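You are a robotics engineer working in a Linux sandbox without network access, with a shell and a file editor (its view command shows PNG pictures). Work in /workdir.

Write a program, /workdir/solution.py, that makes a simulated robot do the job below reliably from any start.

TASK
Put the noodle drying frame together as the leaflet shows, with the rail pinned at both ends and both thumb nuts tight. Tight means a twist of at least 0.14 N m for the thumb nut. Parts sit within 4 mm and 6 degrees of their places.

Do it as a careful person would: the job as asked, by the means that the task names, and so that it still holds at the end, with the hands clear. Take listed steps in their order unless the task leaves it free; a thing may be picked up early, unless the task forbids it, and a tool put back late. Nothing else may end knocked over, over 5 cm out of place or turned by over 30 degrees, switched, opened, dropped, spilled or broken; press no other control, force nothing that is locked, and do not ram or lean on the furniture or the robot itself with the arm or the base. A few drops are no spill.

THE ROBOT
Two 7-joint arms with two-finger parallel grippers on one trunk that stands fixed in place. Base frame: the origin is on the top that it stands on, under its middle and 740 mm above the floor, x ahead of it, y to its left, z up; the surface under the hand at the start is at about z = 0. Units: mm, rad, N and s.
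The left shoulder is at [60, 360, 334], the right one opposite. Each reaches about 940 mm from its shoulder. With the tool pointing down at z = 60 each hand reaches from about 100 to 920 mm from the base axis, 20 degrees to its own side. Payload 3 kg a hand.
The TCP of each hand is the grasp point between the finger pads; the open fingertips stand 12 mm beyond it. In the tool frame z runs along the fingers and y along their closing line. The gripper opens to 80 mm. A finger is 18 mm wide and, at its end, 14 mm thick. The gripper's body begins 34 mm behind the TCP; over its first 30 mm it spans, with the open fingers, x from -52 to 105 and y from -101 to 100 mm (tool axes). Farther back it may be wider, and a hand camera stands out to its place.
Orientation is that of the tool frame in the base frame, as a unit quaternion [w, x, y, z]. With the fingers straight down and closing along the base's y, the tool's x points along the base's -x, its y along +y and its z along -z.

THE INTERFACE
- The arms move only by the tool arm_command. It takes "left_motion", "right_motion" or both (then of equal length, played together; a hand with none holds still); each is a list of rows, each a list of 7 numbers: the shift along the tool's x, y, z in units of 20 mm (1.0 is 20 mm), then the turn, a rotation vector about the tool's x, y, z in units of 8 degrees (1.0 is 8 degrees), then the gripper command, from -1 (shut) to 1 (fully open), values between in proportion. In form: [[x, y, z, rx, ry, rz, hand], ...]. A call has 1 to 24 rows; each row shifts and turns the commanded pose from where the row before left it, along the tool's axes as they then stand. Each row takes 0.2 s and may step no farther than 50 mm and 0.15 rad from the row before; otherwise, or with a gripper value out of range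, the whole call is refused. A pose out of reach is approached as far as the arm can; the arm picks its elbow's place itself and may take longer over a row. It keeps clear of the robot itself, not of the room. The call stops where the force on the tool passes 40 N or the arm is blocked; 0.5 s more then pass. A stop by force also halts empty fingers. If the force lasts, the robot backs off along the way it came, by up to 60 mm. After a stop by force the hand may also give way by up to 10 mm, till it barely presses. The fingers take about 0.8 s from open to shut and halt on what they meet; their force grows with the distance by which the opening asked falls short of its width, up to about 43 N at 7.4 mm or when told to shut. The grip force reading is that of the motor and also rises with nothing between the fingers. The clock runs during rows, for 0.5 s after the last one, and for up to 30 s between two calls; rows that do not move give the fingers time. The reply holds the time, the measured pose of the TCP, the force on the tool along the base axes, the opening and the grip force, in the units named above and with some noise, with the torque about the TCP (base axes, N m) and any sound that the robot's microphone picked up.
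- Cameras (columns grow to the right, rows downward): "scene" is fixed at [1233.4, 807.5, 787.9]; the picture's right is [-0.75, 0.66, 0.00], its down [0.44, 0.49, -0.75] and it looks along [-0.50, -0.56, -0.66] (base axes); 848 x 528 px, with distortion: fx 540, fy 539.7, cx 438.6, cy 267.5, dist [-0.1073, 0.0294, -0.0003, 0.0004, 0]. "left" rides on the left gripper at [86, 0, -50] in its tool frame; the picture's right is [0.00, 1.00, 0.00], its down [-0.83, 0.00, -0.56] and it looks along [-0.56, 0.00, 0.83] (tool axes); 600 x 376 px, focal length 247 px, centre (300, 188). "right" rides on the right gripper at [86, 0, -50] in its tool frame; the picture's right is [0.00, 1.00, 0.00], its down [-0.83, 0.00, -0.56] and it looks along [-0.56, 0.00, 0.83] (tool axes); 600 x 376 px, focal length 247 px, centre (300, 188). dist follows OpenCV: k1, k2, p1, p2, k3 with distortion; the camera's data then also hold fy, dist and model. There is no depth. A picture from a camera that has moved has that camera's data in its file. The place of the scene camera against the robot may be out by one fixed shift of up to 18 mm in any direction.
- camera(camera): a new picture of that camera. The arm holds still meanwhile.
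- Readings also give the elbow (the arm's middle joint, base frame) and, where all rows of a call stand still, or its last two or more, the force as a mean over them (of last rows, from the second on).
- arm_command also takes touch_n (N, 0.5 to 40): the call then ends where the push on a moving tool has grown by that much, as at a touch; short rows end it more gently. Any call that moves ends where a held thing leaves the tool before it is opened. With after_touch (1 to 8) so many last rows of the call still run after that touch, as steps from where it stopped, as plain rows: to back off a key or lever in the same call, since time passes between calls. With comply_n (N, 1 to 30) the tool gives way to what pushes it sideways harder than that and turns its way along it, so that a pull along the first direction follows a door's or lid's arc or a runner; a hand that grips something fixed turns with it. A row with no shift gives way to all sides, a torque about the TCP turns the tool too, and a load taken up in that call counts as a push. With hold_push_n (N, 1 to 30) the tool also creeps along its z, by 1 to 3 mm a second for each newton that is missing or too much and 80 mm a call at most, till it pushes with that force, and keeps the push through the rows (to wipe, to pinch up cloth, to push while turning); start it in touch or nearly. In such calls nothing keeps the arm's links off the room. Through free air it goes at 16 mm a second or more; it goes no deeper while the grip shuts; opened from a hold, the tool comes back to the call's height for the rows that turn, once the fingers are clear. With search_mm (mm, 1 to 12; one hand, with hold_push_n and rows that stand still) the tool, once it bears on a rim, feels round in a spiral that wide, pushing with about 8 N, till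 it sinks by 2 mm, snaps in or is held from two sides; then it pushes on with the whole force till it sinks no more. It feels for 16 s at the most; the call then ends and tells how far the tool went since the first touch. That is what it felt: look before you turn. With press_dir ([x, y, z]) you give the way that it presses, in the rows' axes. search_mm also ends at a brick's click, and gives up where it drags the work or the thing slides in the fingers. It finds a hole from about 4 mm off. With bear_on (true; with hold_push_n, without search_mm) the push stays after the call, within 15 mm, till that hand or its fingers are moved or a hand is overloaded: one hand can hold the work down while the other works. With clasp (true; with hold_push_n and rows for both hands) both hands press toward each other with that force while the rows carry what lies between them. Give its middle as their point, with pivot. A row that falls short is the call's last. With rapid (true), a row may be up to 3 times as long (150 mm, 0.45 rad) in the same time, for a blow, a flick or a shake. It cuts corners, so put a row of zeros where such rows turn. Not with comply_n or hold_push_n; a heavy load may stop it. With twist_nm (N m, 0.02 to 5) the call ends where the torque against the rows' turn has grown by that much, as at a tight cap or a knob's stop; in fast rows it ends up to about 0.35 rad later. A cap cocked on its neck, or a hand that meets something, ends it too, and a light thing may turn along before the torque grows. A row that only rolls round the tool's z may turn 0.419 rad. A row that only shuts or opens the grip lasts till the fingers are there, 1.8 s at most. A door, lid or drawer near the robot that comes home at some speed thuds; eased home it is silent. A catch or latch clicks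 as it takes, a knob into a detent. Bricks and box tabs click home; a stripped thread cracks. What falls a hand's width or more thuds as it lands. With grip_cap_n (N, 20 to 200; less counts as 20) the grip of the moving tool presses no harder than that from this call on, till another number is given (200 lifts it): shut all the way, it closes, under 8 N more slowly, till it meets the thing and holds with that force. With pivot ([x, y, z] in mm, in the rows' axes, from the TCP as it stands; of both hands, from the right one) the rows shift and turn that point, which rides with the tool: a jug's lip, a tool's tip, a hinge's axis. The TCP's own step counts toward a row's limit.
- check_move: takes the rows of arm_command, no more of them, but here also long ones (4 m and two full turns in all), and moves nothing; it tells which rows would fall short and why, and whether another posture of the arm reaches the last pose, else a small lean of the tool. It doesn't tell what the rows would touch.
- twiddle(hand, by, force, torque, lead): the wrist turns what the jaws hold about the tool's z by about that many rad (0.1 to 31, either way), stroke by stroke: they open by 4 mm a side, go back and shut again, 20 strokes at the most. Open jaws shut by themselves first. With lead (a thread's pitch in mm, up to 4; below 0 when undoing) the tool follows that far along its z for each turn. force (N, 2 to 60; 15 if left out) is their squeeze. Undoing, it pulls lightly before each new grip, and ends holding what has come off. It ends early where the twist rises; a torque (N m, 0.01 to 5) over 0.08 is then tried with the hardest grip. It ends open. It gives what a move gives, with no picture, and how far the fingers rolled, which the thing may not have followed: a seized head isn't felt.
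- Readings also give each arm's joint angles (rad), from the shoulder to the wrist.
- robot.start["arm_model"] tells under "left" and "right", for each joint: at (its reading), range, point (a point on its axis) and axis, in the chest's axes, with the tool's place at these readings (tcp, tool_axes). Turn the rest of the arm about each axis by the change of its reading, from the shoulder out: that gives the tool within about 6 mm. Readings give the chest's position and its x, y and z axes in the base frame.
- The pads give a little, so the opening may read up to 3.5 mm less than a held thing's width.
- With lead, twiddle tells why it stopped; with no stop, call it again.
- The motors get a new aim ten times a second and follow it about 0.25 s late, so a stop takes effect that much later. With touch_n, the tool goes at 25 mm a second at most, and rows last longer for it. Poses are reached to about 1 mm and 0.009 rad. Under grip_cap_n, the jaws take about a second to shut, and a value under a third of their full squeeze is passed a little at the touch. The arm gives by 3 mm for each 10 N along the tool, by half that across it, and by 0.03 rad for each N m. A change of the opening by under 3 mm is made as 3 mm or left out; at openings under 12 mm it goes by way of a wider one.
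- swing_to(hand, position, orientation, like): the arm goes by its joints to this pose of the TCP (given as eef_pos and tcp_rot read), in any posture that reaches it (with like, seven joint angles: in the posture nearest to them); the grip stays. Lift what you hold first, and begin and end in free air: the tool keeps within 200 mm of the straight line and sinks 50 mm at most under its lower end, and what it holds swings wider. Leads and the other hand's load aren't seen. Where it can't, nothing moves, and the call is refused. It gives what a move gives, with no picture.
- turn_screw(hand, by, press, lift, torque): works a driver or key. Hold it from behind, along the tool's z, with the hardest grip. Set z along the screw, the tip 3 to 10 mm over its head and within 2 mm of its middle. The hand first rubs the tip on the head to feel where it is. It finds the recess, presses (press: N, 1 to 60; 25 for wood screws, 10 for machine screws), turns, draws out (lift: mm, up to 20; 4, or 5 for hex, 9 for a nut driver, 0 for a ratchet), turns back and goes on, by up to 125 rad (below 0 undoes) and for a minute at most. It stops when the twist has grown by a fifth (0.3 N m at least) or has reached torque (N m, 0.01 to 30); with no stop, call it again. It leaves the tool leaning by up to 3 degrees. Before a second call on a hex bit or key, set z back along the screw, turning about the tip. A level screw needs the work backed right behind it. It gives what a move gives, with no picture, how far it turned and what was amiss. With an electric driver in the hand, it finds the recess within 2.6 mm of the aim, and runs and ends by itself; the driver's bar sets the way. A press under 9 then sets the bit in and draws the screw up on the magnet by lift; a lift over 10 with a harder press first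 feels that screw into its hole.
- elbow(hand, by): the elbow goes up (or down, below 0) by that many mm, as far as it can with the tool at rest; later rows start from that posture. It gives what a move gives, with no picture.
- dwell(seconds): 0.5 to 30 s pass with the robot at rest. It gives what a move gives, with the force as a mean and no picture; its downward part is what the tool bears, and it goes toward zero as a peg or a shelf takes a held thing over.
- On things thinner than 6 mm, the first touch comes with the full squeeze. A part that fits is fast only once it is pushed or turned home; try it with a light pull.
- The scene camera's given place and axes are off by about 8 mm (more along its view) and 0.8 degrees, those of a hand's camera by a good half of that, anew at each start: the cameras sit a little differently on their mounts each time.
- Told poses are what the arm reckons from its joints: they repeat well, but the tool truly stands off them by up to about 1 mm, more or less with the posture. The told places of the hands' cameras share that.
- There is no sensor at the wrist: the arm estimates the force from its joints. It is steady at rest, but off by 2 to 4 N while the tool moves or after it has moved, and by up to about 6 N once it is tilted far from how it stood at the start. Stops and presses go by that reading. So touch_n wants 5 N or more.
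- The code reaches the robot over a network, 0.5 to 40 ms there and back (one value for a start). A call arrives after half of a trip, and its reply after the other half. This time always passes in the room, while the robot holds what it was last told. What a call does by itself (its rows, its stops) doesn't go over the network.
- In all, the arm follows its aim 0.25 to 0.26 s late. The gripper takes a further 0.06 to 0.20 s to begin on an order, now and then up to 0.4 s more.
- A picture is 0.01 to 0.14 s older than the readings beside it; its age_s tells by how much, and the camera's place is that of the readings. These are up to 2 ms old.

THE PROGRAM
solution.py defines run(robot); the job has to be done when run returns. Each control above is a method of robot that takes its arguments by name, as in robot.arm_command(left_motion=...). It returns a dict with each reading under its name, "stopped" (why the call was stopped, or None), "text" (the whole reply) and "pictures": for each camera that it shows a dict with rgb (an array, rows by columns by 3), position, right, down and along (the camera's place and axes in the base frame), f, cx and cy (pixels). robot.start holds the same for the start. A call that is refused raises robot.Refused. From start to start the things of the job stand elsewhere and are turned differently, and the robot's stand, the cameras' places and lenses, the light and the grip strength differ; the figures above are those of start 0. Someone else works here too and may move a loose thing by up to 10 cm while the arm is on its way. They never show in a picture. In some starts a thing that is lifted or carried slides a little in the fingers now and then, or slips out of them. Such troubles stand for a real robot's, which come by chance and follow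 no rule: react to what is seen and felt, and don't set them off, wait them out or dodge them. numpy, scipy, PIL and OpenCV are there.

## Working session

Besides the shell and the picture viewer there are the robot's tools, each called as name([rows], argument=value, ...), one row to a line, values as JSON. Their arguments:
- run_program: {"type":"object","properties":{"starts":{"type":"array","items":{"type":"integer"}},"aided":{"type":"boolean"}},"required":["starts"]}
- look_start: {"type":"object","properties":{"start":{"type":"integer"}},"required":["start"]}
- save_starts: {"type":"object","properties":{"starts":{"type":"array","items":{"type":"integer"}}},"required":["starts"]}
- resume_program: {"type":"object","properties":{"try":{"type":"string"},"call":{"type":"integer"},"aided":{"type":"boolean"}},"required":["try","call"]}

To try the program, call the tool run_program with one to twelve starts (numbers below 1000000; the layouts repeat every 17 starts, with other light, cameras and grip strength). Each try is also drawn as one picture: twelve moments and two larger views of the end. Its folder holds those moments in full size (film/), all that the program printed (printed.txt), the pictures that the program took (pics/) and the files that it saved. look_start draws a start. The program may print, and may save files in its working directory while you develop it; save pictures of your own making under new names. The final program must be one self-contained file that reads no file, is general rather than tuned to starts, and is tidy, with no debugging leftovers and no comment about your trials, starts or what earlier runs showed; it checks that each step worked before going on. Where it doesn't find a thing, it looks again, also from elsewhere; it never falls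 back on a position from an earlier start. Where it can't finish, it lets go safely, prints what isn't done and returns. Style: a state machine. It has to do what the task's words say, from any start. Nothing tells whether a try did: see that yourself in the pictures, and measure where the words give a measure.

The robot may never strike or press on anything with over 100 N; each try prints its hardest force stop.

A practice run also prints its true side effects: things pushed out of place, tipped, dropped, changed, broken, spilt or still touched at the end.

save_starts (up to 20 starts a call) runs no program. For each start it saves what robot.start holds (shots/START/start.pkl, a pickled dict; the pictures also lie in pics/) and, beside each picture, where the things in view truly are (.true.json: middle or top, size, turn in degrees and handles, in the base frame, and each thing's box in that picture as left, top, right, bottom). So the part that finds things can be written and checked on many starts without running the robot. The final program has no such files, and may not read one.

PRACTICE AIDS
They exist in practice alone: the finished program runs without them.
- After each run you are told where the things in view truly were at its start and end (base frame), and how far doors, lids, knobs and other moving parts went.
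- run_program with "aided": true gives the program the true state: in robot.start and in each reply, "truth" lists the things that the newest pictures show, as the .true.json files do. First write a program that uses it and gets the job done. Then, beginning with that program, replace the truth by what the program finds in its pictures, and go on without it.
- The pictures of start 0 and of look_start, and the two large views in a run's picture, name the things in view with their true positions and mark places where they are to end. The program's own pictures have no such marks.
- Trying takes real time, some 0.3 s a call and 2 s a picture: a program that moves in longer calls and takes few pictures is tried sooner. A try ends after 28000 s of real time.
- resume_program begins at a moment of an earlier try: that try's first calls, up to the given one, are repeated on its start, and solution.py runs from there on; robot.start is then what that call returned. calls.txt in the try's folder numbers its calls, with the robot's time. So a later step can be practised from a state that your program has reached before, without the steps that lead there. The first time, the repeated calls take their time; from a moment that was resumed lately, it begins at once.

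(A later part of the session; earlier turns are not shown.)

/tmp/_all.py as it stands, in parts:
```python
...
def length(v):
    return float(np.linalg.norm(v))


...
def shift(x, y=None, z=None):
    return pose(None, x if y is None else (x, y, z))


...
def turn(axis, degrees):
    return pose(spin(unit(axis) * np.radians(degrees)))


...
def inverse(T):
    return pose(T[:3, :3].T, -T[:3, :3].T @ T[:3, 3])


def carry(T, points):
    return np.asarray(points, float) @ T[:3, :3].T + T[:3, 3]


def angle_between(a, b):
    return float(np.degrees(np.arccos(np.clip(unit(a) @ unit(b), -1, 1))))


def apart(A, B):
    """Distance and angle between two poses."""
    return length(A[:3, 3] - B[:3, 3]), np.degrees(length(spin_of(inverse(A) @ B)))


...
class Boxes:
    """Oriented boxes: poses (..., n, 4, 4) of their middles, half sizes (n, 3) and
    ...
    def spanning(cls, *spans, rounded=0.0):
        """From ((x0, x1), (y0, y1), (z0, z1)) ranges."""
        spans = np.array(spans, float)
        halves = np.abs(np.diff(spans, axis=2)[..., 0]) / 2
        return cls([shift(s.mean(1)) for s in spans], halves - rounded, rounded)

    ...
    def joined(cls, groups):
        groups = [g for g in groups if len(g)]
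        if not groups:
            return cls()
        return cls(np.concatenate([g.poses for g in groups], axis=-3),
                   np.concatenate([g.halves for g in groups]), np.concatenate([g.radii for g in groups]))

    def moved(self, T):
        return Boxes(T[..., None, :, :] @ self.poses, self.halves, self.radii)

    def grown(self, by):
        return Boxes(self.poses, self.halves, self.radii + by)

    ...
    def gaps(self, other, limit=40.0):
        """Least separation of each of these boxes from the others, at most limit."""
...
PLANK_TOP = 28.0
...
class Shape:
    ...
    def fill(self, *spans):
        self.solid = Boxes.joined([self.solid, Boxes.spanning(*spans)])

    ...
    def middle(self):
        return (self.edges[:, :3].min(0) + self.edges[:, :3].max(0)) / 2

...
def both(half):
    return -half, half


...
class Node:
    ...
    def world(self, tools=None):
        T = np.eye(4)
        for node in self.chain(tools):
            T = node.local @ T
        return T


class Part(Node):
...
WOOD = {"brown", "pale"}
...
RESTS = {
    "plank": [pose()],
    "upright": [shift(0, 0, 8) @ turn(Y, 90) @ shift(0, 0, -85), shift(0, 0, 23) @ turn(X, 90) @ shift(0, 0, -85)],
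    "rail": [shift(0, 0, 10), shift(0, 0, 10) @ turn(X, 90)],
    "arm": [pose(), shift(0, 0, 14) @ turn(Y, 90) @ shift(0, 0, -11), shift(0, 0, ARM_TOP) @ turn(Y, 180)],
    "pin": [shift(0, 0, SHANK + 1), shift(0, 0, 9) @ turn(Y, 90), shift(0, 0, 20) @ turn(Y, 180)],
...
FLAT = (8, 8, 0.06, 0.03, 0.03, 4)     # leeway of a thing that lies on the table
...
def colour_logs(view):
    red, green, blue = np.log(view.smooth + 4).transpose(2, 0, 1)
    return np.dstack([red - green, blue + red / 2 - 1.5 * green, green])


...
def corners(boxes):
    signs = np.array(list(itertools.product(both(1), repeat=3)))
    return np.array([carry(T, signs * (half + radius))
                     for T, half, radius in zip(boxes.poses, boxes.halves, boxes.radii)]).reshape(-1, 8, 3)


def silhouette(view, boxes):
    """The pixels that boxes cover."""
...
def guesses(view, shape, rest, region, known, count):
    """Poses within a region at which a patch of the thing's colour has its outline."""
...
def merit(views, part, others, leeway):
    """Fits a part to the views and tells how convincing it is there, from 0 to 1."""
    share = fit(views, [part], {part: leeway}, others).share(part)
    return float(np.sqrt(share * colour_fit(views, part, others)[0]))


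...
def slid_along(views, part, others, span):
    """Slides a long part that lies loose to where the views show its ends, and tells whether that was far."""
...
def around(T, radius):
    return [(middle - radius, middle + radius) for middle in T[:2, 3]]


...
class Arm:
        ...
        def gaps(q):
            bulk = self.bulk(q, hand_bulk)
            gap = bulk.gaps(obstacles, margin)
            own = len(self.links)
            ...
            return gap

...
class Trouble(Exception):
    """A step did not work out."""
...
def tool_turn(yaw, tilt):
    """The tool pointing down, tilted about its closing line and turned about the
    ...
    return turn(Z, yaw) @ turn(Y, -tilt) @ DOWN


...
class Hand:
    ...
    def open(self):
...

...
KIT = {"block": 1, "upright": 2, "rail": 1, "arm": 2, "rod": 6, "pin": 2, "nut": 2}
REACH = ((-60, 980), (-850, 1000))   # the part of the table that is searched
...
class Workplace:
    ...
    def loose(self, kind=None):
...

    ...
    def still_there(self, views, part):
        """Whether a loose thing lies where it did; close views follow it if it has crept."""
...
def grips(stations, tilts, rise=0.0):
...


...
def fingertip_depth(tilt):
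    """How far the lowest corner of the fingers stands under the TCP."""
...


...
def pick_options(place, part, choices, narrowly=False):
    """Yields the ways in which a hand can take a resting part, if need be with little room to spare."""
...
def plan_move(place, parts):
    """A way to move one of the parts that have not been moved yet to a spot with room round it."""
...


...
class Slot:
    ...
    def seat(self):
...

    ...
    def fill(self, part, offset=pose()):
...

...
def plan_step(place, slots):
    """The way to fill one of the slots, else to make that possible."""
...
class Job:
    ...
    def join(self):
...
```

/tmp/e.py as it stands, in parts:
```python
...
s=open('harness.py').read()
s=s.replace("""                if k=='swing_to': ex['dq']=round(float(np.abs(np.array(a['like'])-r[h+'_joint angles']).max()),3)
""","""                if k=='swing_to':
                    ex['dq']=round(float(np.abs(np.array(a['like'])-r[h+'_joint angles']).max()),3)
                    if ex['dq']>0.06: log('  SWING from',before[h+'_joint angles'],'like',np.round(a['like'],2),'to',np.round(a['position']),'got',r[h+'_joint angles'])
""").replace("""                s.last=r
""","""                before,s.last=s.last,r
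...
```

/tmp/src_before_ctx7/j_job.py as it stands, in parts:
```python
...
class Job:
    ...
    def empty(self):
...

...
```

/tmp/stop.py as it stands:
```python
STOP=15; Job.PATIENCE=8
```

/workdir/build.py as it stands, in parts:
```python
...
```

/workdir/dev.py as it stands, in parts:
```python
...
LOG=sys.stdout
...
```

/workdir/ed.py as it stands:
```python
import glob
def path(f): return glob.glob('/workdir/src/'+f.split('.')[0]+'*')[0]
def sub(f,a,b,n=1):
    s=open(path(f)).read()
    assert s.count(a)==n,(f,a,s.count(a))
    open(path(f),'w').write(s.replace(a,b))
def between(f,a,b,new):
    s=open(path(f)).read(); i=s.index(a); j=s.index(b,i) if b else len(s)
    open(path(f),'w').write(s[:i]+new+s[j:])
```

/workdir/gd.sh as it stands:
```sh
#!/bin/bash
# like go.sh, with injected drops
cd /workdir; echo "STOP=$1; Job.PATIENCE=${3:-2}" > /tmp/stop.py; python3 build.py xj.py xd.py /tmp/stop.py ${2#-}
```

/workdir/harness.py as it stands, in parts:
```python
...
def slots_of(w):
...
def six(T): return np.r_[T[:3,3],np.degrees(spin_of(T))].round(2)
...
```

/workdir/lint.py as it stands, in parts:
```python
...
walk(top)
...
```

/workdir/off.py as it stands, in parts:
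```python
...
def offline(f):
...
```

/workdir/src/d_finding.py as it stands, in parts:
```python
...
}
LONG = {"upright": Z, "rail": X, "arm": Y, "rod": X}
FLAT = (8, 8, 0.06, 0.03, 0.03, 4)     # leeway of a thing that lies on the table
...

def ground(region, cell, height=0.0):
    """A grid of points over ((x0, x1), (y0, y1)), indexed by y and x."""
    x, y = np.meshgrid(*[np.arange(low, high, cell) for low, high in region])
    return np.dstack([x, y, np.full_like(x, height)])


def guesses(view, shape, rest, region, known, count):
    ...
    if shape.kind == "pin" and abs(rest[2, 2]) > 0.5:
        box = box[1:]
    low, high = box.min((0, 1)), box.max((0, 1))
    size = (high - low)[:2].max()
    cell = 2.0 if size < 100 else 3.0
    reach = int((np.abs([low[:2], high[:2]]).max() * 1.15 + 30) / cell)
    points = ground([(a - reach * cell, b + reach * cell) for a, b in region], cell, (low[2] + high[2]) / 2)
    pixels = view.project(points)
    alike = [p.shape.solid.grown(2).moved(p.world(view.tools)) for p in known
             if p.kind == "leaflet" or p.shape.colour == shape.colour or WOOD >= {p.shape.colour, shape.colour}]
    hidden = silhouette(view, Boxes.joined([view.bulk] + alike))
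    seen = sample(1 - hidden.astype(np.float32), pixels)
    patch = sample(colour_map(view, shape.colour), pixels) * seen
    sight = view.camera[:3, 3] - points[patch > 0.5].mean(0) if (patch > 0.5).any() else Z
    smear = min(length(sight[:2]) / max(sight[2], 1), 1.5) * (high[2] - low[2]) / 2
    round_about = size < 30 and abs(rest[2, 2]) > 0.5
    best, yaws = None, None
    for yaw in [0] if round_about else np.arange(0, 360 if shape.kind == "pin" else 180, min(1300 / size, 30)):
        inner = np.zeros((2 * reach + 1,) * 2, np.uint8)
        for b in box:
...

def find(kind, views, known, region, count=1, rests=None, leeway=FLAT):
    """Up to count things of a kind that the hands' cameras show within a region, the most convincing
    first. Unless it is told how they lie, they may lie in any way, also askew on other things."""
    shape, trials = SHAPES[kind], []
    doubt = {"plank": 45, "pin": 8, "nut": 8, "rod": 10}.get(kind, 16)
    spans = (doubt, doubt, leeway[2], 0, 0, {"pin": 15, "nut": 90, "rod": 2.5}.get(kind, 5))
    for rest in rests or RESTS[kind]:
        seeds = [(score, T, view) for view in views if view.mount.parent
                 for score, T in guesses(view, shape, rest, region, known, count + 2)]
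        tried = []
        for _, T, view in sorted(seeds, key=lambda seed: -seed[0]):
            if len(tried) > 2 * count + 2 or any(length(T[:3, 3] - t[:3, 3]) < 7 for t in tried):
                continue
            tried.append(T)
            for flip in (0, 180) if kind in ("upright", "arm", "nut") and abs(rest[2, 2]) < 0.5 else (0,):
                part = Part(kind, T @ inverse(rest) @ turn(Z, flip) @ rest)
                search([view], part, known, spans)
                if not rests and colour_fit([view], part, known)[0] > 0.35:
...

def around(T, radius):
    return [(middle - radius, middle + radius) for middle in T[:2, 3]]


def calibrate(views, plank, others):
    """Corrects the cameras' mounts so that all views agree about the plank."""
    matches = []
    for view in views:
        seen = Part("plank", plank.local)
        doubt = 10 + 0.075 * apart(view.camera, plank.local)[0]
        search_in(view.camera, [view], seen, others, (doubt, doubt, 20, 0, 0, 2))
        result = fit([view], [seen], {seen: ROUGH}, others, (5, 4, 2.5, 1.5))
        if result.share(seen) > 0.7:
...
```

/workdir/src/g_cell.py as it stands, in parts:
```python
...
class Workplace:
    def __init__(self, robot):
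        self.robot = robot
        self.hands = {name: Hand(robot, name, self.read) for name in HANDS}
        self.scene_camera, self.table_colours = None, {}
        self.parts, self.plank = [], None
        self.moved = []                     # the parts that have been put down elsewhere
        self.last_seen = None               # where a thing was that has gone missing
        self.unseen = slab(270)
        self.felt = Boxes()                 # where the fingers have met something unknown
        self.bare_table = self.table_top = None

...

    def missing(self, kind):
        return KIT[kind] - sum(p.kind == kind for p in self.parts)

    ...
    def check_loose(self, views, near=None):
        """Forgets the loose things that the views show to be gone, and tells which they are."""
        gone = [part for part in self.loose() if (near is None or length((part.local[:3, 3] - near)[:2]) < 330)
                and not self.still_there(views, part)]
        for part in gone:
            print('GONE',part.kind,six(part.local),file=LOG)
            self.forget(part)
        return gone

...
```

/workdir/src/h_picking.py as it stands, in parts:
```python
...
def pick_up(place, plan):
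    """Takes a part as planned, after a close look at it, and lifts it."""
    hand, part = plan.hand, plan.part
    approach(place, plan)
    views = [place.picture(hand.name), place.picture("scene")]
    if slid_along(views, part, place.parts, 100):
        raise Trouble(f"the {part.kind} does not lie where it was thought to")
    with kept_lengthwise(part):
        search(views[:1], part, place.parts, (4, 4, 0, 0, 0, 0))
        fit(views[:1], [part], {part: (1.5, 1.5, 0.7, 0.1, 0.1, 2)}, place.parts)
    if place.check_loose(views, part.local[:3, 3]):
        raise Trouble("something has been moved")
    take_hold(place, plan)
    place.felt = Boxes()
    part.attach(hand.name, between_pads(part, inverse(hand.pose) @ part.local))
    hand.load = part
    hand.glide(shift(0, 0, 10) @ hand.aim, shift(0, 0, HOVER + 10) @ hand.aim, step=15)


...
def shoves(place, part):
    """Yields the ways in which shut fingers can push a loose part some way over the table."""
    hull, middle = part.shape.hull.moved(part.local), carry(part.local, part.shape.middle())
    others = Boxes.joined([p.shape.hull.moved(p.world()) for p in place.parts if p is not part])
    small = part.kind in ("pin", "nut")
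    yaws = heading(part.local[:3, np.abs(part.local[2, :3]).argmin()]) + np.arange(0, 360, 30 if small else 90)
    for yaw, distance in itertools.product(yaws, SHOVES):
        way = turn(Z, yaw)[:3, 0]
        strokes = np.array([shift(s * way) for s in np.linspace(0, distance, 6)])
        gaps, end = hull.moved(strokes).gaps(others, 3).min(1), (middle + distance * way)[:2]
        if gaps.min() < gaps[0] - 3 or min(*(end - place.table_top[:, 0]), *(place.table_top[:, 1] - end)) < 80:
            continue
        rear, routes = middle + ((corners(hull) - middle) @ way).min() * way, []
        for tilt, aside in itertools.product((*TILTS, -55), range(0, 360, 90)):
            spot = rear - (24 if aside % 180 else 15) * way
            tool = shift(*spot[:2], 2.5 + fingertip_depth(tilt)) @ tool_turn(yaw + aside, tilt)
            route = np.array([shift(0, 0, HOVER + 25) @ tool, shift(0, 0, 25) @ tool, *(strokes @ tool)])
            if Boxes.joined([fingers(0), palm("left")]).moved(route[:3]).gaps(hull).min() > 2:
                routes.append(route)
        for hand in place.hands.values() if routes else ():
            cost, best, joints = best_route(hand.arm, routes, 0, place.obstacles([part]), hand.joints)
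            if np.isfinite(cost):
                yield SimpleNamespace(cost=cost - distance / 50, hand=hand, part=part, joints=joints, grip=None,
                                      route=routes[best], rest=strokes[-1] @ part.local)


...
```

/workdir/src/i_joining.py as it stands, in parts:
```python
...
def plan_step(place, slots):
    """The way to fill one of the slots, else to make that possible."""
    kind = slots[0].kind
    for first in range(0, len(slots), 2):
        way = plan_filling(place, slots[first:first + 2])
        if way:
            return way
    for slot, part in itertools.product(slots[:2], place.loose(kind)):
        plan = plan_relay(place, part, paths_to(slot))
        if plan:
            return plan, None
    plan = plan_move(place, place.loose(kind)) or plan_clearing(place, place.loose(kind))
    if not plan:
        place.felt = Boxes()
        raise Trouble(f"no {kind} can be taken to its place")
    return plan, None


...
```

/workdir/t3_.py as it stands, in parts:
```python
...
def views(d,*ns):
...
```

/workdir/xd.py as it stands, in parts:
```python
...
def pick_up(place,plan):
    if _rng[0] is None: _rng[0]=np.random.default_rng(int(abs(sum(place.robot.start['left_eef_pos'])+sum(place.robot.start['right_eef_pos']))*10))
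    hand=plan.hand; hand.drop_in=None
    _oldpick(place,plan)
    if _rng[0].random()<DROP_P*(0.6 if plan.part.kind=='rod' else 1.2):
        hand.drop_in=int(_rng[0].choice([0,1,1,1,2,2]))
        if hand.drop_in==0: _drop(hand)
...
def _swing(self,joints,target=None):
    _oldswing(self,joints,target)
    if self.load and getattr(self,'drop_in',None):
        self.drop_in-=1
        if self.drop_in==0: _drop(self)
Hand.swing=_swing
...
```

```bash
cd /workdir && cat > e_.py <<'E'
from ed import *
sub('d_','''LONG = {"upright": Z,''','''SUPPORTS = {"plank": (PLANK_TOP, 190), "block": (30.0, 55)}     # height and radius of tops that things can fall on
LONG = {"upright": Z,''')
sub('d_','''def ground(region, cell, height=0.0):''','''def bare_wood(view, plank):
    """The pixels of the plank that show nothing lighter or redder lying on it."""
    mask, logs = silhouette(view, plank.shape.hull.grown(2).moved(plank.local)), colour_logs(view)
    if not mask.any():
        return mask
    excess = logs - np.percentile(logs[mask > 0], 45, axis=0)
    return mask & (excess[..., 0] < 0.09) & (excess[..., 2] < 0.17)


def ground(region, cell, height=0.0):''')
sub('d_','''    alike = [p.shape.solid.grown(2).moved(p.world(view.tools)) for p in known
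             if p.kind == "leaflet" or p.shape.colour == shape.colour or WOOD >= {p.shape.colour, shape.colour}]
    hidden = silhouette(view, Boxes.joined([view.bulk] + alike))
''','''    hidden = silhouette(view, view.bulk)
    for p in known:
        if p.kind == "leaflet" or p.shape.colour == shape.colour or WOOD >= {p.shape.colour, shape.colour}:
            hidden |= (bare_wood(view, p) if p.kind == "plank"
                       else silhouette(view, p.shape.solid.grown(2).moved(p.world(view.tools))))
''')
sub('d_','''    for rest in rests or RESTS[kind]:
        seeds = [(score, T, view) for view in views if view.mount.parent
                 for score, T in guesses(view, shape, rest, region, known, count + 2)]
''','''    for rest, area in [(rest, region) for rest in rests or RESTS[kind]] + ([] if rests else on_tops(kind, known)):
        seeds = [(score, T, view) for view in views if view.mount.parent
                 for score, T in guesses(view, shape, rest, area, known, count + 2)]
''')
sub('d_','''def find(kind, views, known,''','''def around(T, radius):
    return [(middle - radius, middle + radius) for middle in T[:2, 3]]


def on_tops(kind, known):
    """The ways in which a part can lie on top of a known thing, each with the region for that."""
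    tops = [(p.local, *SUPPORTS[p.kind]) for p in known if p.kind in SUPPORTS and kind not in SUPPORTS]
    return [(shift(0, 0, height) @ rest, around(T, radius)) for T, height, radius in tops
            for rest in RESTS[kind] if rest[2, 3] < 100]


def find(kind, views, known,''')
sub('d_','''def around(T, radius):
    return [(middle - radius, middle + radius) for middle in T[:2, 3]]


def calibrate(''','''def lies_otherwise(views, part, others):
    """Gives a loose part the pose that close views bear out, and tells whether that differs much."""
    others = [other for other in others if other is not part]
    if part.kind in LONG:
        return slid_along(views, part, others, 100)
    score = merit(views, Part(part.kind, part.local), others, FLAT)
    for seen in find(part.kind, views, others, around(part.local, 25)) if score < 0.86 else []:
        if (seen.score > score + 0.06 and apart(seen.local, part.local)[0] < 40
                and angle_between(seen.local[:3, 2], part.local[:3, 2]) > 20):
            part.local = seen.local
            return True
    return False


def calibrate(''')
sub('h_','''    if slid_along(views, part, place.parts, 100):
        raise Trouble(f"the {part.kind} does not lie where it was thought to")''','''    if lies_otherwise(views, part, place.parts):
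        raise Trouble(f"the {part.kind} does not lie as it was thought to")''')
sub('g_','''        self.last_seen = None               # where a thing was that has gone missing
''','''        self.last_seen = None               # where a thing was that has gone missing
        self.missed = []                    # the same for all such things so far
''')
sub('g_','''        """Forgets the loose things that the views show to be gone, and tells which they are."""
        gone = [part for part in self.loose() if (near is None or length((part.local[:3, 3] - near)[:2]) < 330)
                and not self.still_there(views, part)]
''','''        """Forgets the loose things that the views show to be gone, and tells which they are.
        A thing that has twice been missed and found again in the same place is there."""
        gone = [part for part in self.loose() if (near is None or length((part.local[:3, 3] - near)[:2]) < 330)
                and sum(length(part.local[:3, 3] - spot) < 10 for spot in self.missed) < 2
                and not self.still_there(views, part)]
        self.missed += [part.local[:3, 3] for part in gone]
''')
sub('i_','''    kind = slots[0].kind
    for first in range(0, len(slots), 2):''','''    kind = slots[0].kind
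    plan = plan_move(place, place.fallen_on_plank())
    if plan:
        return plan, None
    for first in range(0, len(slots), 2):''')
sub('g_','''    def missing(self, kind):''','''    def fallen_on_plank(self):
        top = Boxes.spanning((both(148), both(58), (PLANK_TOP, PLANK_TOP + 40))).moved(self.plank.local)
        return [p for p in self.loose() if p.kind != "block" and p.shape.solid.moved(p.local).gaps(top).min() < -2]

    def missing(self, kind):''')
E
python3 e_.py; cat > t4_.py <<'E'
from t3_ import *
for d,ns,kind in (('151',(48,49,50),'upright'),('154',(51,52,53),'upright'),('160',(50,51,52),'upright'),('160',(121,122,123),'upright'),('152',(22,23,24),'nut'),('158',(152,153,154),'arm'),('158',(167,168,169),'arm'),('158',(234,235,236),'rod')):
    V,P=views('047_start'+d,*ns); t=time.time()
    if d in('160','158'): P=[p for p in P if not(p.kind==kind and p.parent is None and (kind=='upright' or p is P[-1]))]
    n=KIT[kind]-sum(p.kind==kind for p in P)
    print(d,ns,kind,n,[(carry(q.local,q.shape.middle()).round().tolist(),round(q.score,2)) for q in find(kind,V,P,REACH,n)],round(time.time()-t,1),flush=True)
E
timeout 550 python3 t4_.py | grep -v along
```

```text
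151 (48, 49, 50) upright 1 [([595.0, 120.0, 36.0], 0.97)] 16.6
154 (51, 52, 53) upright 1 [([592.0, 126.0, 36.0], 0.94)] 23.2
160 (50, 51, 52) upright 2 [([607.0, 266.0, 36.0], 0.95), ([714.0, 299.0, 32.0], 0.91)] 50.2
160 (121, 122, 123) upright 2 [([606.0, 267.0, 36.0], 0.9), ([693.0, 283.0, 38.0], 0.89)] 34.9
152 (22, 23, 24) nut 1 [([831.0, 213.0, 39.0], 0.9)] 2.2
158 (152, 153, 154) arm 1 [([708.0, 189.0, 27.0], 0.89)] 35.7
158 (167, 168, 169) arm 1 [([536.0, 355.0, 11.0], 0.98)] 24.4
158 (234, 235, 236) rod 1 [([671.0, -100.0, 30.0], 0.9)] 8.9
```

```bash
cd /workdir && cat > t4_.py <<'E'
from t3_ import *
def solve(w,n=5):
    for k in range(n):
        slots=slots_of(w); empty=[s for s in slots if not s.part]; t=time.time()
        try: plan,slot=plan_step(w,[s for s in empty if s.kind==empty[0].kind])
        except Trouble as e: print('   TROUBLE',e); return False
        print('   ',plan.part.kind,plan.hand.name,round(plan.cost,1),plan.part.local[:3,3].round(),'fill' if slot else ('shove' if plan.grip is None else 'relay',six(plan.rest).round()),round(time.time()-t),flush=True)
        if slot: return True
        plan.part.local=plan.rest; w.moved.append(plan.part)
if __name__=='__main__':
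  for d,ck,ns,kind in (('151','s03',(48,49,50),'upright'),('154','s02',(51,52,53),'upright'),('160','s05',(121,122,123),'upright'),('152','s01',(22,23,24),'nut')):
    V,P=views('047_start'+d,*ns); w=offline(f'runs/047_start{d}/ck_{ck}.pkl')
    if d=='160': w.parts=[p for p in w.parts if p.kind!='upright']
    w.parts+=find(kind,V,w.parts,REACH,w.missing(kind)); print(d,[p.kind for p in w.fallen_on_plank()])
    if kind=='nut':
        plan=plan_move(w,[w.parts[-1]]); print(plan and (plan.hand.name,plan.cost,six(plan.grip)))
    else: solve(w)
E
timeout 550 python3 t4_.py | grep -v along
```

```text
151 ['upright']
    upright left 0.3 [623. 207.  36.] ('relay', array([ 540.,  350.,    8., -101.,   42.,  101.])) 1
    upright left 0.8 [540. 350.   8.] fill 0
154 ['upright']
    upright left 0.2 [626. 210.  36.] ('relay', array([ 504.,  614.,    8.,  101.,   42., -101.])) 1
    upright left 1.2 [504. 614.   8.] fill 0
160 ['upright', 'upright']
    upright left 0.9 [781. 272.  15.] ('relay', array([ 673.,  482.,    8., -127.,    0.,  127.])) 1
    upright left 1.4 [619. 357.  36.] ('relay', array([ 468.,  -70.,    8.,  101.,   42., -101.])) 2
    upright left 1.5 [673. 482.   8.] fill 3
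152 []
('left', np.float64(0.5661466593872322), array([   0.22,    0.96,   15.94,  -31.28, -176.59,   11.02]))
```

```bash
cd /workdir && cat > t5_.py <<'E'
from off import *
w=offline('runs/047_start158/ck_s11.pkl'); slots=slots_of(w)
part=w.loose('rod')[0]; t=time.time()
for o in pick_options(w,part,grips(range(0,141,20),range(-50,51,10)),True): print(o.hand.name,round(o.cost,1),six(o.grip))
print(time.time()-t)
E
timeout 500 python3 t5_.py; sed -n '/def postures/,/^class\|^def /p' src/e_arm.py | head -120
```

```text
2.884171724319458
    def postures(self, routes, obstacles, near=None, tries=14):
        """For routes (n, waypoints, 4, 4) of the tool: the cost of the best way to
        follow each (inf if there is none) and its joint angles at the waypoints.
        Where the links only just fail to keep clear, more postures are tried."""
        count, steps = routes.shape[:2]
        seeds = self.seeds(routes[:, 0], tries)
        if near is not None:
            seeds[:, 0] = near
        owner = np.repeat(np.arange(count), tries)
        q, cost = np.zeros((len(owner), steps, 7)), np.zeros(len(owner))
        alive, last = np.arange(len(owner)), seeds.reshape(-1, 7)
        for k in range(steps):
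            if not len(alive):
                break
            found, reached = self.solve(routes[owner[alive], k], last, 15 if k else 35)
            if k:
                reached &= np.abs(found - last).max(1) < 0.9
            alive, last = alive[reached], found[reached]
            if len(alive):
                cost[alive] = np.maximum(cost[alive], self.strain(last))
                fine = np.isfinite(cost[alive])
                alive, last = alive[fine], last[fine]
                q[alive, k] = last
        total = np.full(len(owner), np.inf)
        if len(alive):
            gap = self.link_bulk(q[alive]).gaps(obstacles, 35).min((1, 2))
            total[alive] = np.where(gap > 0, cost[alive] + (1 - gap / 35) ** 2 * 1.5, np.inf)
            if near is not None:
                total[alive] += 0.04 * ((q[alive, 0] - near) ** 2).sum(1)
        best = total.reshape(count, tries).argmin(1) + np.arange(count) * tries
        costs, joints = total[best], q[best]
        if len(alive) and -15 < gap.max() <= 0 and tries < 50:
            close = np.unique(owner[alive][gap > -15])
            costs[close], joints[close] = self.postures(routes[close], obstacles, near, 80)
        return costs, joints

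    def path(self, start, goal, hand_bulk, obstacles, over=None, margin=16.0):
        """Joint waypoints from start to goal that keep clear of the obstacles, or None.
        If it easily can, the tool stays over the area ((x0, x1), (y0, y1))."""
        levers = self.LEVERS + np.linalg.norm(hand_bulk.poses[:, :3, 3], axis=1).max() * (np.arange(7) > 3) * 0.5

        def gaps(q):
            bulk = self.bulk(q, hand_bulk)
            gap = bulk.gaps(obstacles, margin)
            own = len(self.links)
            gap[:, own:] = np.minimum(gap[:, own:], hand_bulk.moved(self.forward(q)).gaps(self.base, margin))
            return gap

        ends = gaps(np.array([start, goal]))
        places = self.forward(np.array([start, goal]))[:, :3, 3]

        def free(a, b, area=None):
            q = np.linspace(a, b, int(length((b - a) * levers) / 14) + 2)
            if area is not None:
                track, bounds = self.forward(q)[:, :2, 3], np.vstack([places[:, :2], np.transpose(area)])
                if (track < bounds.min(0) - 10).any() or (track > bounds.max(0) + 10).any():
                    return False
            need = np.minimum(margin, np.minimum(*[
                gap + 0.08 * np.maximum(np.linalg.norm((q - end) * levers, axis=1, keepdims=True) - 10, 0)
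                for gap, end in zip(ends, (start, goal))])) - 0.5
            return all((gaps(q[k::4]) >= need[k::4]).all() for k in range(min(4, len(q))))

        def via(share, level, straight):
            """The posture so far along the way, at least this high, and over the straight line if asked."""
            q = start + share * (goal - start)
            T = self.forward(q)
            rise = max(level - T[2, 3], 0)
            spot = np.r_[(places[0] + share * (places[1] - places[0]))[:2], level] if straight else T[:3, 3] + rise * Z
            found, reached = self.solve(pose(T[:3, :3], spot)[None], q[None], 25)
            return found[0] if reached[0] else q + (0, -rise / 700, 0, 0, 0, 0, 0)

        def shortened(points, area=None):
            result, k = [points[0]], 0
            while k < len(points) - 1:
                k = next(j for j in range(len(points) - 1, k, -1) if j == k + 1 or free(points[k], points[j], area))
                result.append(points[k])
            return result

        top = places[:, 2].max()
        for area in [None] if over is None else [over, None]:
            if free(start, goal, area):
                return [start, goal]
            for level in (top, *(h for h in (120, 200, 280, 360, 440) if h > top + 20)):
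                shares = (0, 0.5, 1) if area is None else (0, 0.25, 0.5, 0.75, 1)
                points = [start, *(via(share, level, area is not None) for share in shares), goal]
                if all(free(*leg, area) for leg in zip(points, points[1:])):
                    return shortened(points, area)
        trees = [[start]], [[goal]]
        for k in range(400):
            aim = np.clip(start + (goal - start) * self.random.random() + self.random.normal(0, 0.6, 7),
                          self.low + 0.2, self.high - 0.2)
            grown, other = trees[k % 2], trees[1 - k % 2]
            branch = min(grown, key=lambda b: length((b[-1] - aim) * levers))
            step = aim - branch[-1]
            aim = branch[-1] + step * min(1, self.random.uniform(60, 400) / length(step * levers))
            if free(branch[-1], aim):
                grown.append(branch + [aim])
                meeting = min(other, key=lambda b: length((b[-1] - aim) * levers))
                if free(aim, meeting[-1]):
                    points = grown[-1] + meeting[::-1]
                    return shortened(points[::-1] if k % 2 else points)
        return None
```

```bash
cd /workdir && cat > e_.py <<'E'
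from ed import *
sub('h_','''    """Yields the ways in which shut fingers can push a loose part some way over the table."""
    hull, middle = part.shape.hull.moved(part.local), carry(part.local, part.shape.middle())
''','''    """Yields the ways in which shut fingers can push a loose part some way over what it lies on."""
    hull, middle = part.shape.hull.moved(part.local), carry(part.local, part.shape.middle())
    floor = max(corners(hull)[..., 2].min(), 0)
''')
sub('h_','''shift(*spot[:2], 2.5 + fingertip_depth(tilt)) @ tool_turn(yaw + aside, tilt)''','''shift(*spot[:2], floor + 2.5 + fingertip_depth(tilt)) @ tool_turn(yaw + aside, tilt)''')
E
python3 e_.py; cat > fz.py <<'E'
# planning fuzz: a part of the kind that is due lies somewhere near where it was / near the plank
from off import *
import io,contextlib as cl
seed=int(sys.argv[1]); rng=np.random.default_rng(seed); LOG=open('/dev/null','w')
import dev; dev.LOG=LOG
STAGE={'upright':(0,1),'rail':(2,),'pin':(3,4),'arm':(5,6),'nut':(7,8),'rod':(9,12,14)}
runs=[d for d in sorted(glob.glob('runs/04[46]_*')) if os.path.exists(d+'/ck_14.pkl')]
def case(k):
    r=np.random.default_rng(k); kind=r.choice(['upright','rail','pin','pin','arm','nut','nut','nut','rod']); d=r.choice(runs); st=r.choice(STAGE[kind])
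    w=offline(f'{d}/ck_{st:02d}.pkl'); w.moved=[]
    part=w.loose(kind)[r.integers(len(w.loose(kind)))]
    others=Boxes.joined([p.shape.solid.moved(p.world()) for p in w.parts if p is not part]+[w.parts[0].shape.hull.moved(w.parts[0].local)])
    slot=[s for s in slots_of(w) if s.kind==kind and not s.part][0]
    a,b=carry(part.local,part.shape.middle())[:2],slot.seat()[:2,3]
    for _ in range(200):
        xy=a+(b-a)*r.random()**1.3+r.normal(0,55,2); rest=RESTS[kind][r.integers(len(RESTS[kind]))]
        if kind=='rod': rest=RESTS['rod'][1]
        if kind=='pin': rest=RESTS['pin'][1]
        if kind=='upright' : rest=RESTS[kind][0]
        loc=carry(inverse(w.plank.local),np.r_[xy,0]); on=abs(loc[0])<145 and abs(loc[1])<55
        part.local=shift(*xy,28*on)@turn(Z,r.uniform(0,360))@rest
        if part.shape.solid.moved(part.local).gaps(others).min()>-0.6 and (xy>w.table_top[:,0]+15).all() and (xy<w.table_top[:,1]-15).all(): break
    else: return None
    return w,part,f'{k} {d[5:]} {kind} st{st} xy{xy.round()} plank{loc[:2].round()} on{int(on)} axis{part.local[2,2].round(1)}'
def solve(w,part):
    steps=[]
    for k in range(9):
        slots=slots_of(w); empty=[s for s in slots if not s.part]
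        due=[s for s in empty if s.kind==empty[0].kind]
        try: plan,slot=plan_step(w,due)
        except Trouble as e: return 'STUCK '+' '.join(steps)
        steps.append(('F' if slot else 'S' if plan.grip is None else 'R')+('*' if plan.part is part else plan.part.kind[0]))
        if slot:
            if plan.part is part: return 'ok '+' '.join(steps)
            slot.fill(plan.part)
        else:
            plan.part.local=plan.rest
            if plan.grip is None: plan.part.local=shift(0,0,-28*(corners(plan.part.shape.hull.moved(plan.rest))[...,2].min()>20 and not plan.part in w.fallen_on_plank()))@plan.rest
            else: w.moved.append(plan.part)
    return 'LONG '+' '.join(steps)
if __name__=='__main__':
  for k in range(seed,seed+int(sys.argv[2])):
    c=case(k)
    if c: t=time.time(); print(c[2],solve(*c[:2]),round(time.time()-t),flush=True)
E
(OMP_NUM_THREADS=1 nohup python3 fz.py 1000 400 > /tmp/fz1.txt 2>&1 &) ; (OMP_NUM_THREADS=1 nohup python3 fz.py 2000 400 > /tmp/fz2.txt 2>&1 &) ; sleep 100; cat /tmp/fz1.txt /tmp/fz2.txt | cut -c1-160 | head -30
sed -i 's/choice(\[0,1,1,1,2,2\])/choice([0,0,1,1,1,2])/; s/if self.drop_in==0: _drop(self)/if self.drop_in==0 and (self.load.kind not in ("pin","rail") or self.pose[2,3]<160): _drop(self)/' xd.py; ./gd.sh 15 - 5; python3 lint.py | head
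```

```text
1000 046_start138 rail st2 xy[846. 133.] plank[   5. -202.] on0 axis0.0 ok R* F* 4
1001 046_start140 rod st14 xy[ 475. -416.] plank[-301.  -61.] on0 axis1.0 ok F* 1
1002 044_start135 nut st8 xy[448. 648.] plank[432. 253.] on0 axis-1.0 ok R* F* 13
1003 044_start131 pin st4 xy[685. 253.] plank[109. -91.] on0 axis0.0 ok R* F* 5
1004 044_start126 nut st7 xy[562. 785.] plank[553.  36.] on0 axis-1.0 ok Fn R* F* 21
1005 044_start127 pin st4 xy[787. 263.] plank[  18. -166.] on0 axis0.0 ok R* F* 9
1006 044_start134 arm st5 xy[733. 280.] plank[ 223. -138.] on0 axis-1.0 ok Fa R* F* 12
1007 044_start127 upright st1 xy[703. 486.] plank[ 249. -116.] on0 axis0.0 ok F* 0
1008 044_start130 pin st3 xy[ 483. -219.] plank[-288.  189.] on0 axis0.0 ok F* 9
1009 044_start127 nut st8 xy[444. 653.] plank[452. 118.] on0 axis1.0 ok F* 1
1010 044_start129 nut st8 xy[566. 254.] plank[-16.  77.] on0 axis0.0 ok R* F* 8
2000 046_start139 pin st3 xy[807. 239.] plank[ 141. -233.] on0 axis0.0 ok Fp S* R* F* 16
2001 044_start136 upright st0 xy[618. 246.] plank[121.  36.] on1 axis0.0 ok R* F* 4
2002 046_start147 nut st7 xy[684. 358.] plank[272. -56.] on0 axis1.0 ok Fn F* 12
2003 044_start133 nut st8 xy[615. 372.] plank[228. -40.] on0 axis-1.0 ok R* F* 17
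2004 046_start141 nut st7 xy[627.  54.] plank[-89. -13.] on1 axis1.0 STUCK Fn 8
2005 046_start143 pin st4 xy[789. 212.] plank[ -35. -143.] on0 axis0.0 ok R* F* 8
2006 046_start147 rail st2 xy[611. 153.] plank[74. 31.] on1 axis0.0 STUCK R* 3
2007 046_start144 pin st3 xy[848. 424.] plank[ 170. -248.] on0 axis0.0 ok Fp F* 11
2008 046_start147 nut st8 xy[618.  76.] plank[-4. 29.] on1 axis-1.0 ok R* F* 3
2009 044_start131 rod st12 xy[649. -45.] plank[-190. -117.] on0 axis1.0 ok Fr F* 9
2010 044_start132 nut st8 xy[468. 633.] plank[494. 253.] on0 axis0.0 ok F* 1
2011 046_start144 nut st8 xy[505. 436.] plank[229.  90.] on0 axis1.0 ok F* 1
2991 lines
```

```bash
cd /workdir; pgrep -af fz.py; wc -l /tmp/fz1.txt /tmp/fz2.txt; grep -hE "STUCK|LONG|Error|Traceback" /tmp/fz1.txt /tmp/fz2.txt | head -60
```

```text
  11 /tmp/fz1.txt
  16 /tmp/fz2.txt
  27 total
2004 046_start141 nut st7 xy[627.  54.] plank[-89. -13.] on1 axis1.0 STUCK Fn 8
2006 046_start147 rail st2 xy[611. 153.] plank[74. 31.] on1 axis0.0 STUCK R* 3
```

```bash
cd /workdir; wc -l src/*; cat go.sh gd.sh; cat fz.py
```

```text
   179 src/a_geometry.py
   271 src/b_shapes.py
   230 src/c_fitting.py
   343 src/d_finding.py
   241 src/e_arm.py
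   118 src/f_hands.py
   291 src/g_cell.py
   454 src/h_picking.py
   515 src/i_joining.py
   148 src/j_job.py
  2790 total
#!/bin/bash
# go.sh STOP [ck.pkl] [PATIENCE]
cd /workdir; echo "STOP=$1; Job.PATIENCE=${3:-2}" > /tmp/stop.py; python3 build.py xj.py /tmp/stop.py ${2#-}
#!/bin/bash
# like go.sh, with injected drops
cd /workdir; echo "STOP=$1; Job.PATIENCE=${3:-2}" > /tmp/stop.py; python3 build.py xj.py xd.py /tmp/stop.py ${2#-}
# planning fuzz: a part of the kind that is due lies somewhere near where it was / near the plank
from off import *
import io,contextlib as cl
seed=int(sys.argv[1]); rng=np.random.default_rng(seed); LOG=open('/dev/null','w')
import dev; dev.LOG=LOG
STAGE={'upright':(0,1),'rail':(2,),'pin':(3,4),'arm':(5,6),'nut':(7,8),'rod':(9,12,14)}
runs=[d for d in sorted(glob.glob('runs/04[46]_*')) if os.path.exists(d+'/ck_14.pkl')]
def case(k):
    r=np.random.default_rng(k); kind=r.choice(['upright','rail','pin','pin','arm','nut','nut','nut','rod']); d=r.choice(runs); st=r.choice(STAGE[kind])
    w=offline(f'{d}/ck_{st:02d}.pkl'); w.moved=[]
    part=w.loose(kind)[r.integers(len(w.loose(kind)))]
    others=Boxes.joined([p.shape.solid.moved(p.world()) for p in w.parts if p is not part]+[w.parts[0].shape.hull.moved(w.parts[0].local)])
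    slot=[s for s in slots_of(w) if s.kind==kind and not s.part][0]
    a,b=carry(part.local,part.shape.middle())[:2],slot.seat()[:2,3]
    for _ in range(200):
        xy=a+(b-a)*r.random()**1.3+r.normal(0,55,2); rest=RESTS[kind][r.integers(len(RESTS[kind]))]
        if kind=='rod': rest=RESTS['rod'][1]
        if kind=='pin': rest=RESTS['pin'][1]
        if kind=='upright' : rest=RESTS[kind][0]
        loc=carry(inverse(w.plank.local),np.r_[xy,0]); on=abs(loc[0])<145 and abs(loc[1])<55
        part.local=shift(*xy,28*on)@turn(Z,r.uniform(0,360))@rest
        if part.shape.solid.moved(part.local).gaps(others).min()>-0.6 and (xy>w.table_top[:,0]+15).all() and (xy<w.table_top[:,1]-15).all(): break
    else: return None
    return w,part,f'{k} {d[5:]} {kind} st{st} xy{xy.round()} plank{loc[:2].round()} on{int(on)} axis{part.local[2,2].round(1)}'
def solve(w,part):
    steps=[]
    for k in range(9):
        slots=slots_of(w); empty=[s for s in slots if not s.part]
        due=[s for s in empty if s.kind==empty[0].kind]
        try: plan,slot=plan_step(w,due)
        except Trouble as e: return 'STUCK '+' '.join(steps)
        steps.append(('F' if slot else 'S' if plan.grip is None else 'R')+('*' if plan.part is part else plan.part.kind[0]))
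        if slot:
            if plan.part is part: return 'ok '+' '.join(steps)
            slot.fill(plan.part)
        else:
            plan.part.local=plan.rest
            if plan.grip is None: plan.part.local=shift(0,0,-28*(corners(plan.part.shape.hull.moved(plan.rest))[...,2].min()>20 and not plan.part in w.fallen_on_plank()))@plan.rest
            else: w.moved.append(plan.part)
    return 'LONG '+' '.join(steps)
if __name__=='__main__':
  for k in range(seed,seed+int(sys.argv[2])):
    c=case(k)
    if c: t=time.time(); print(c[2],solve(*c[:2]),round(time.time()-t),flush=True)
```

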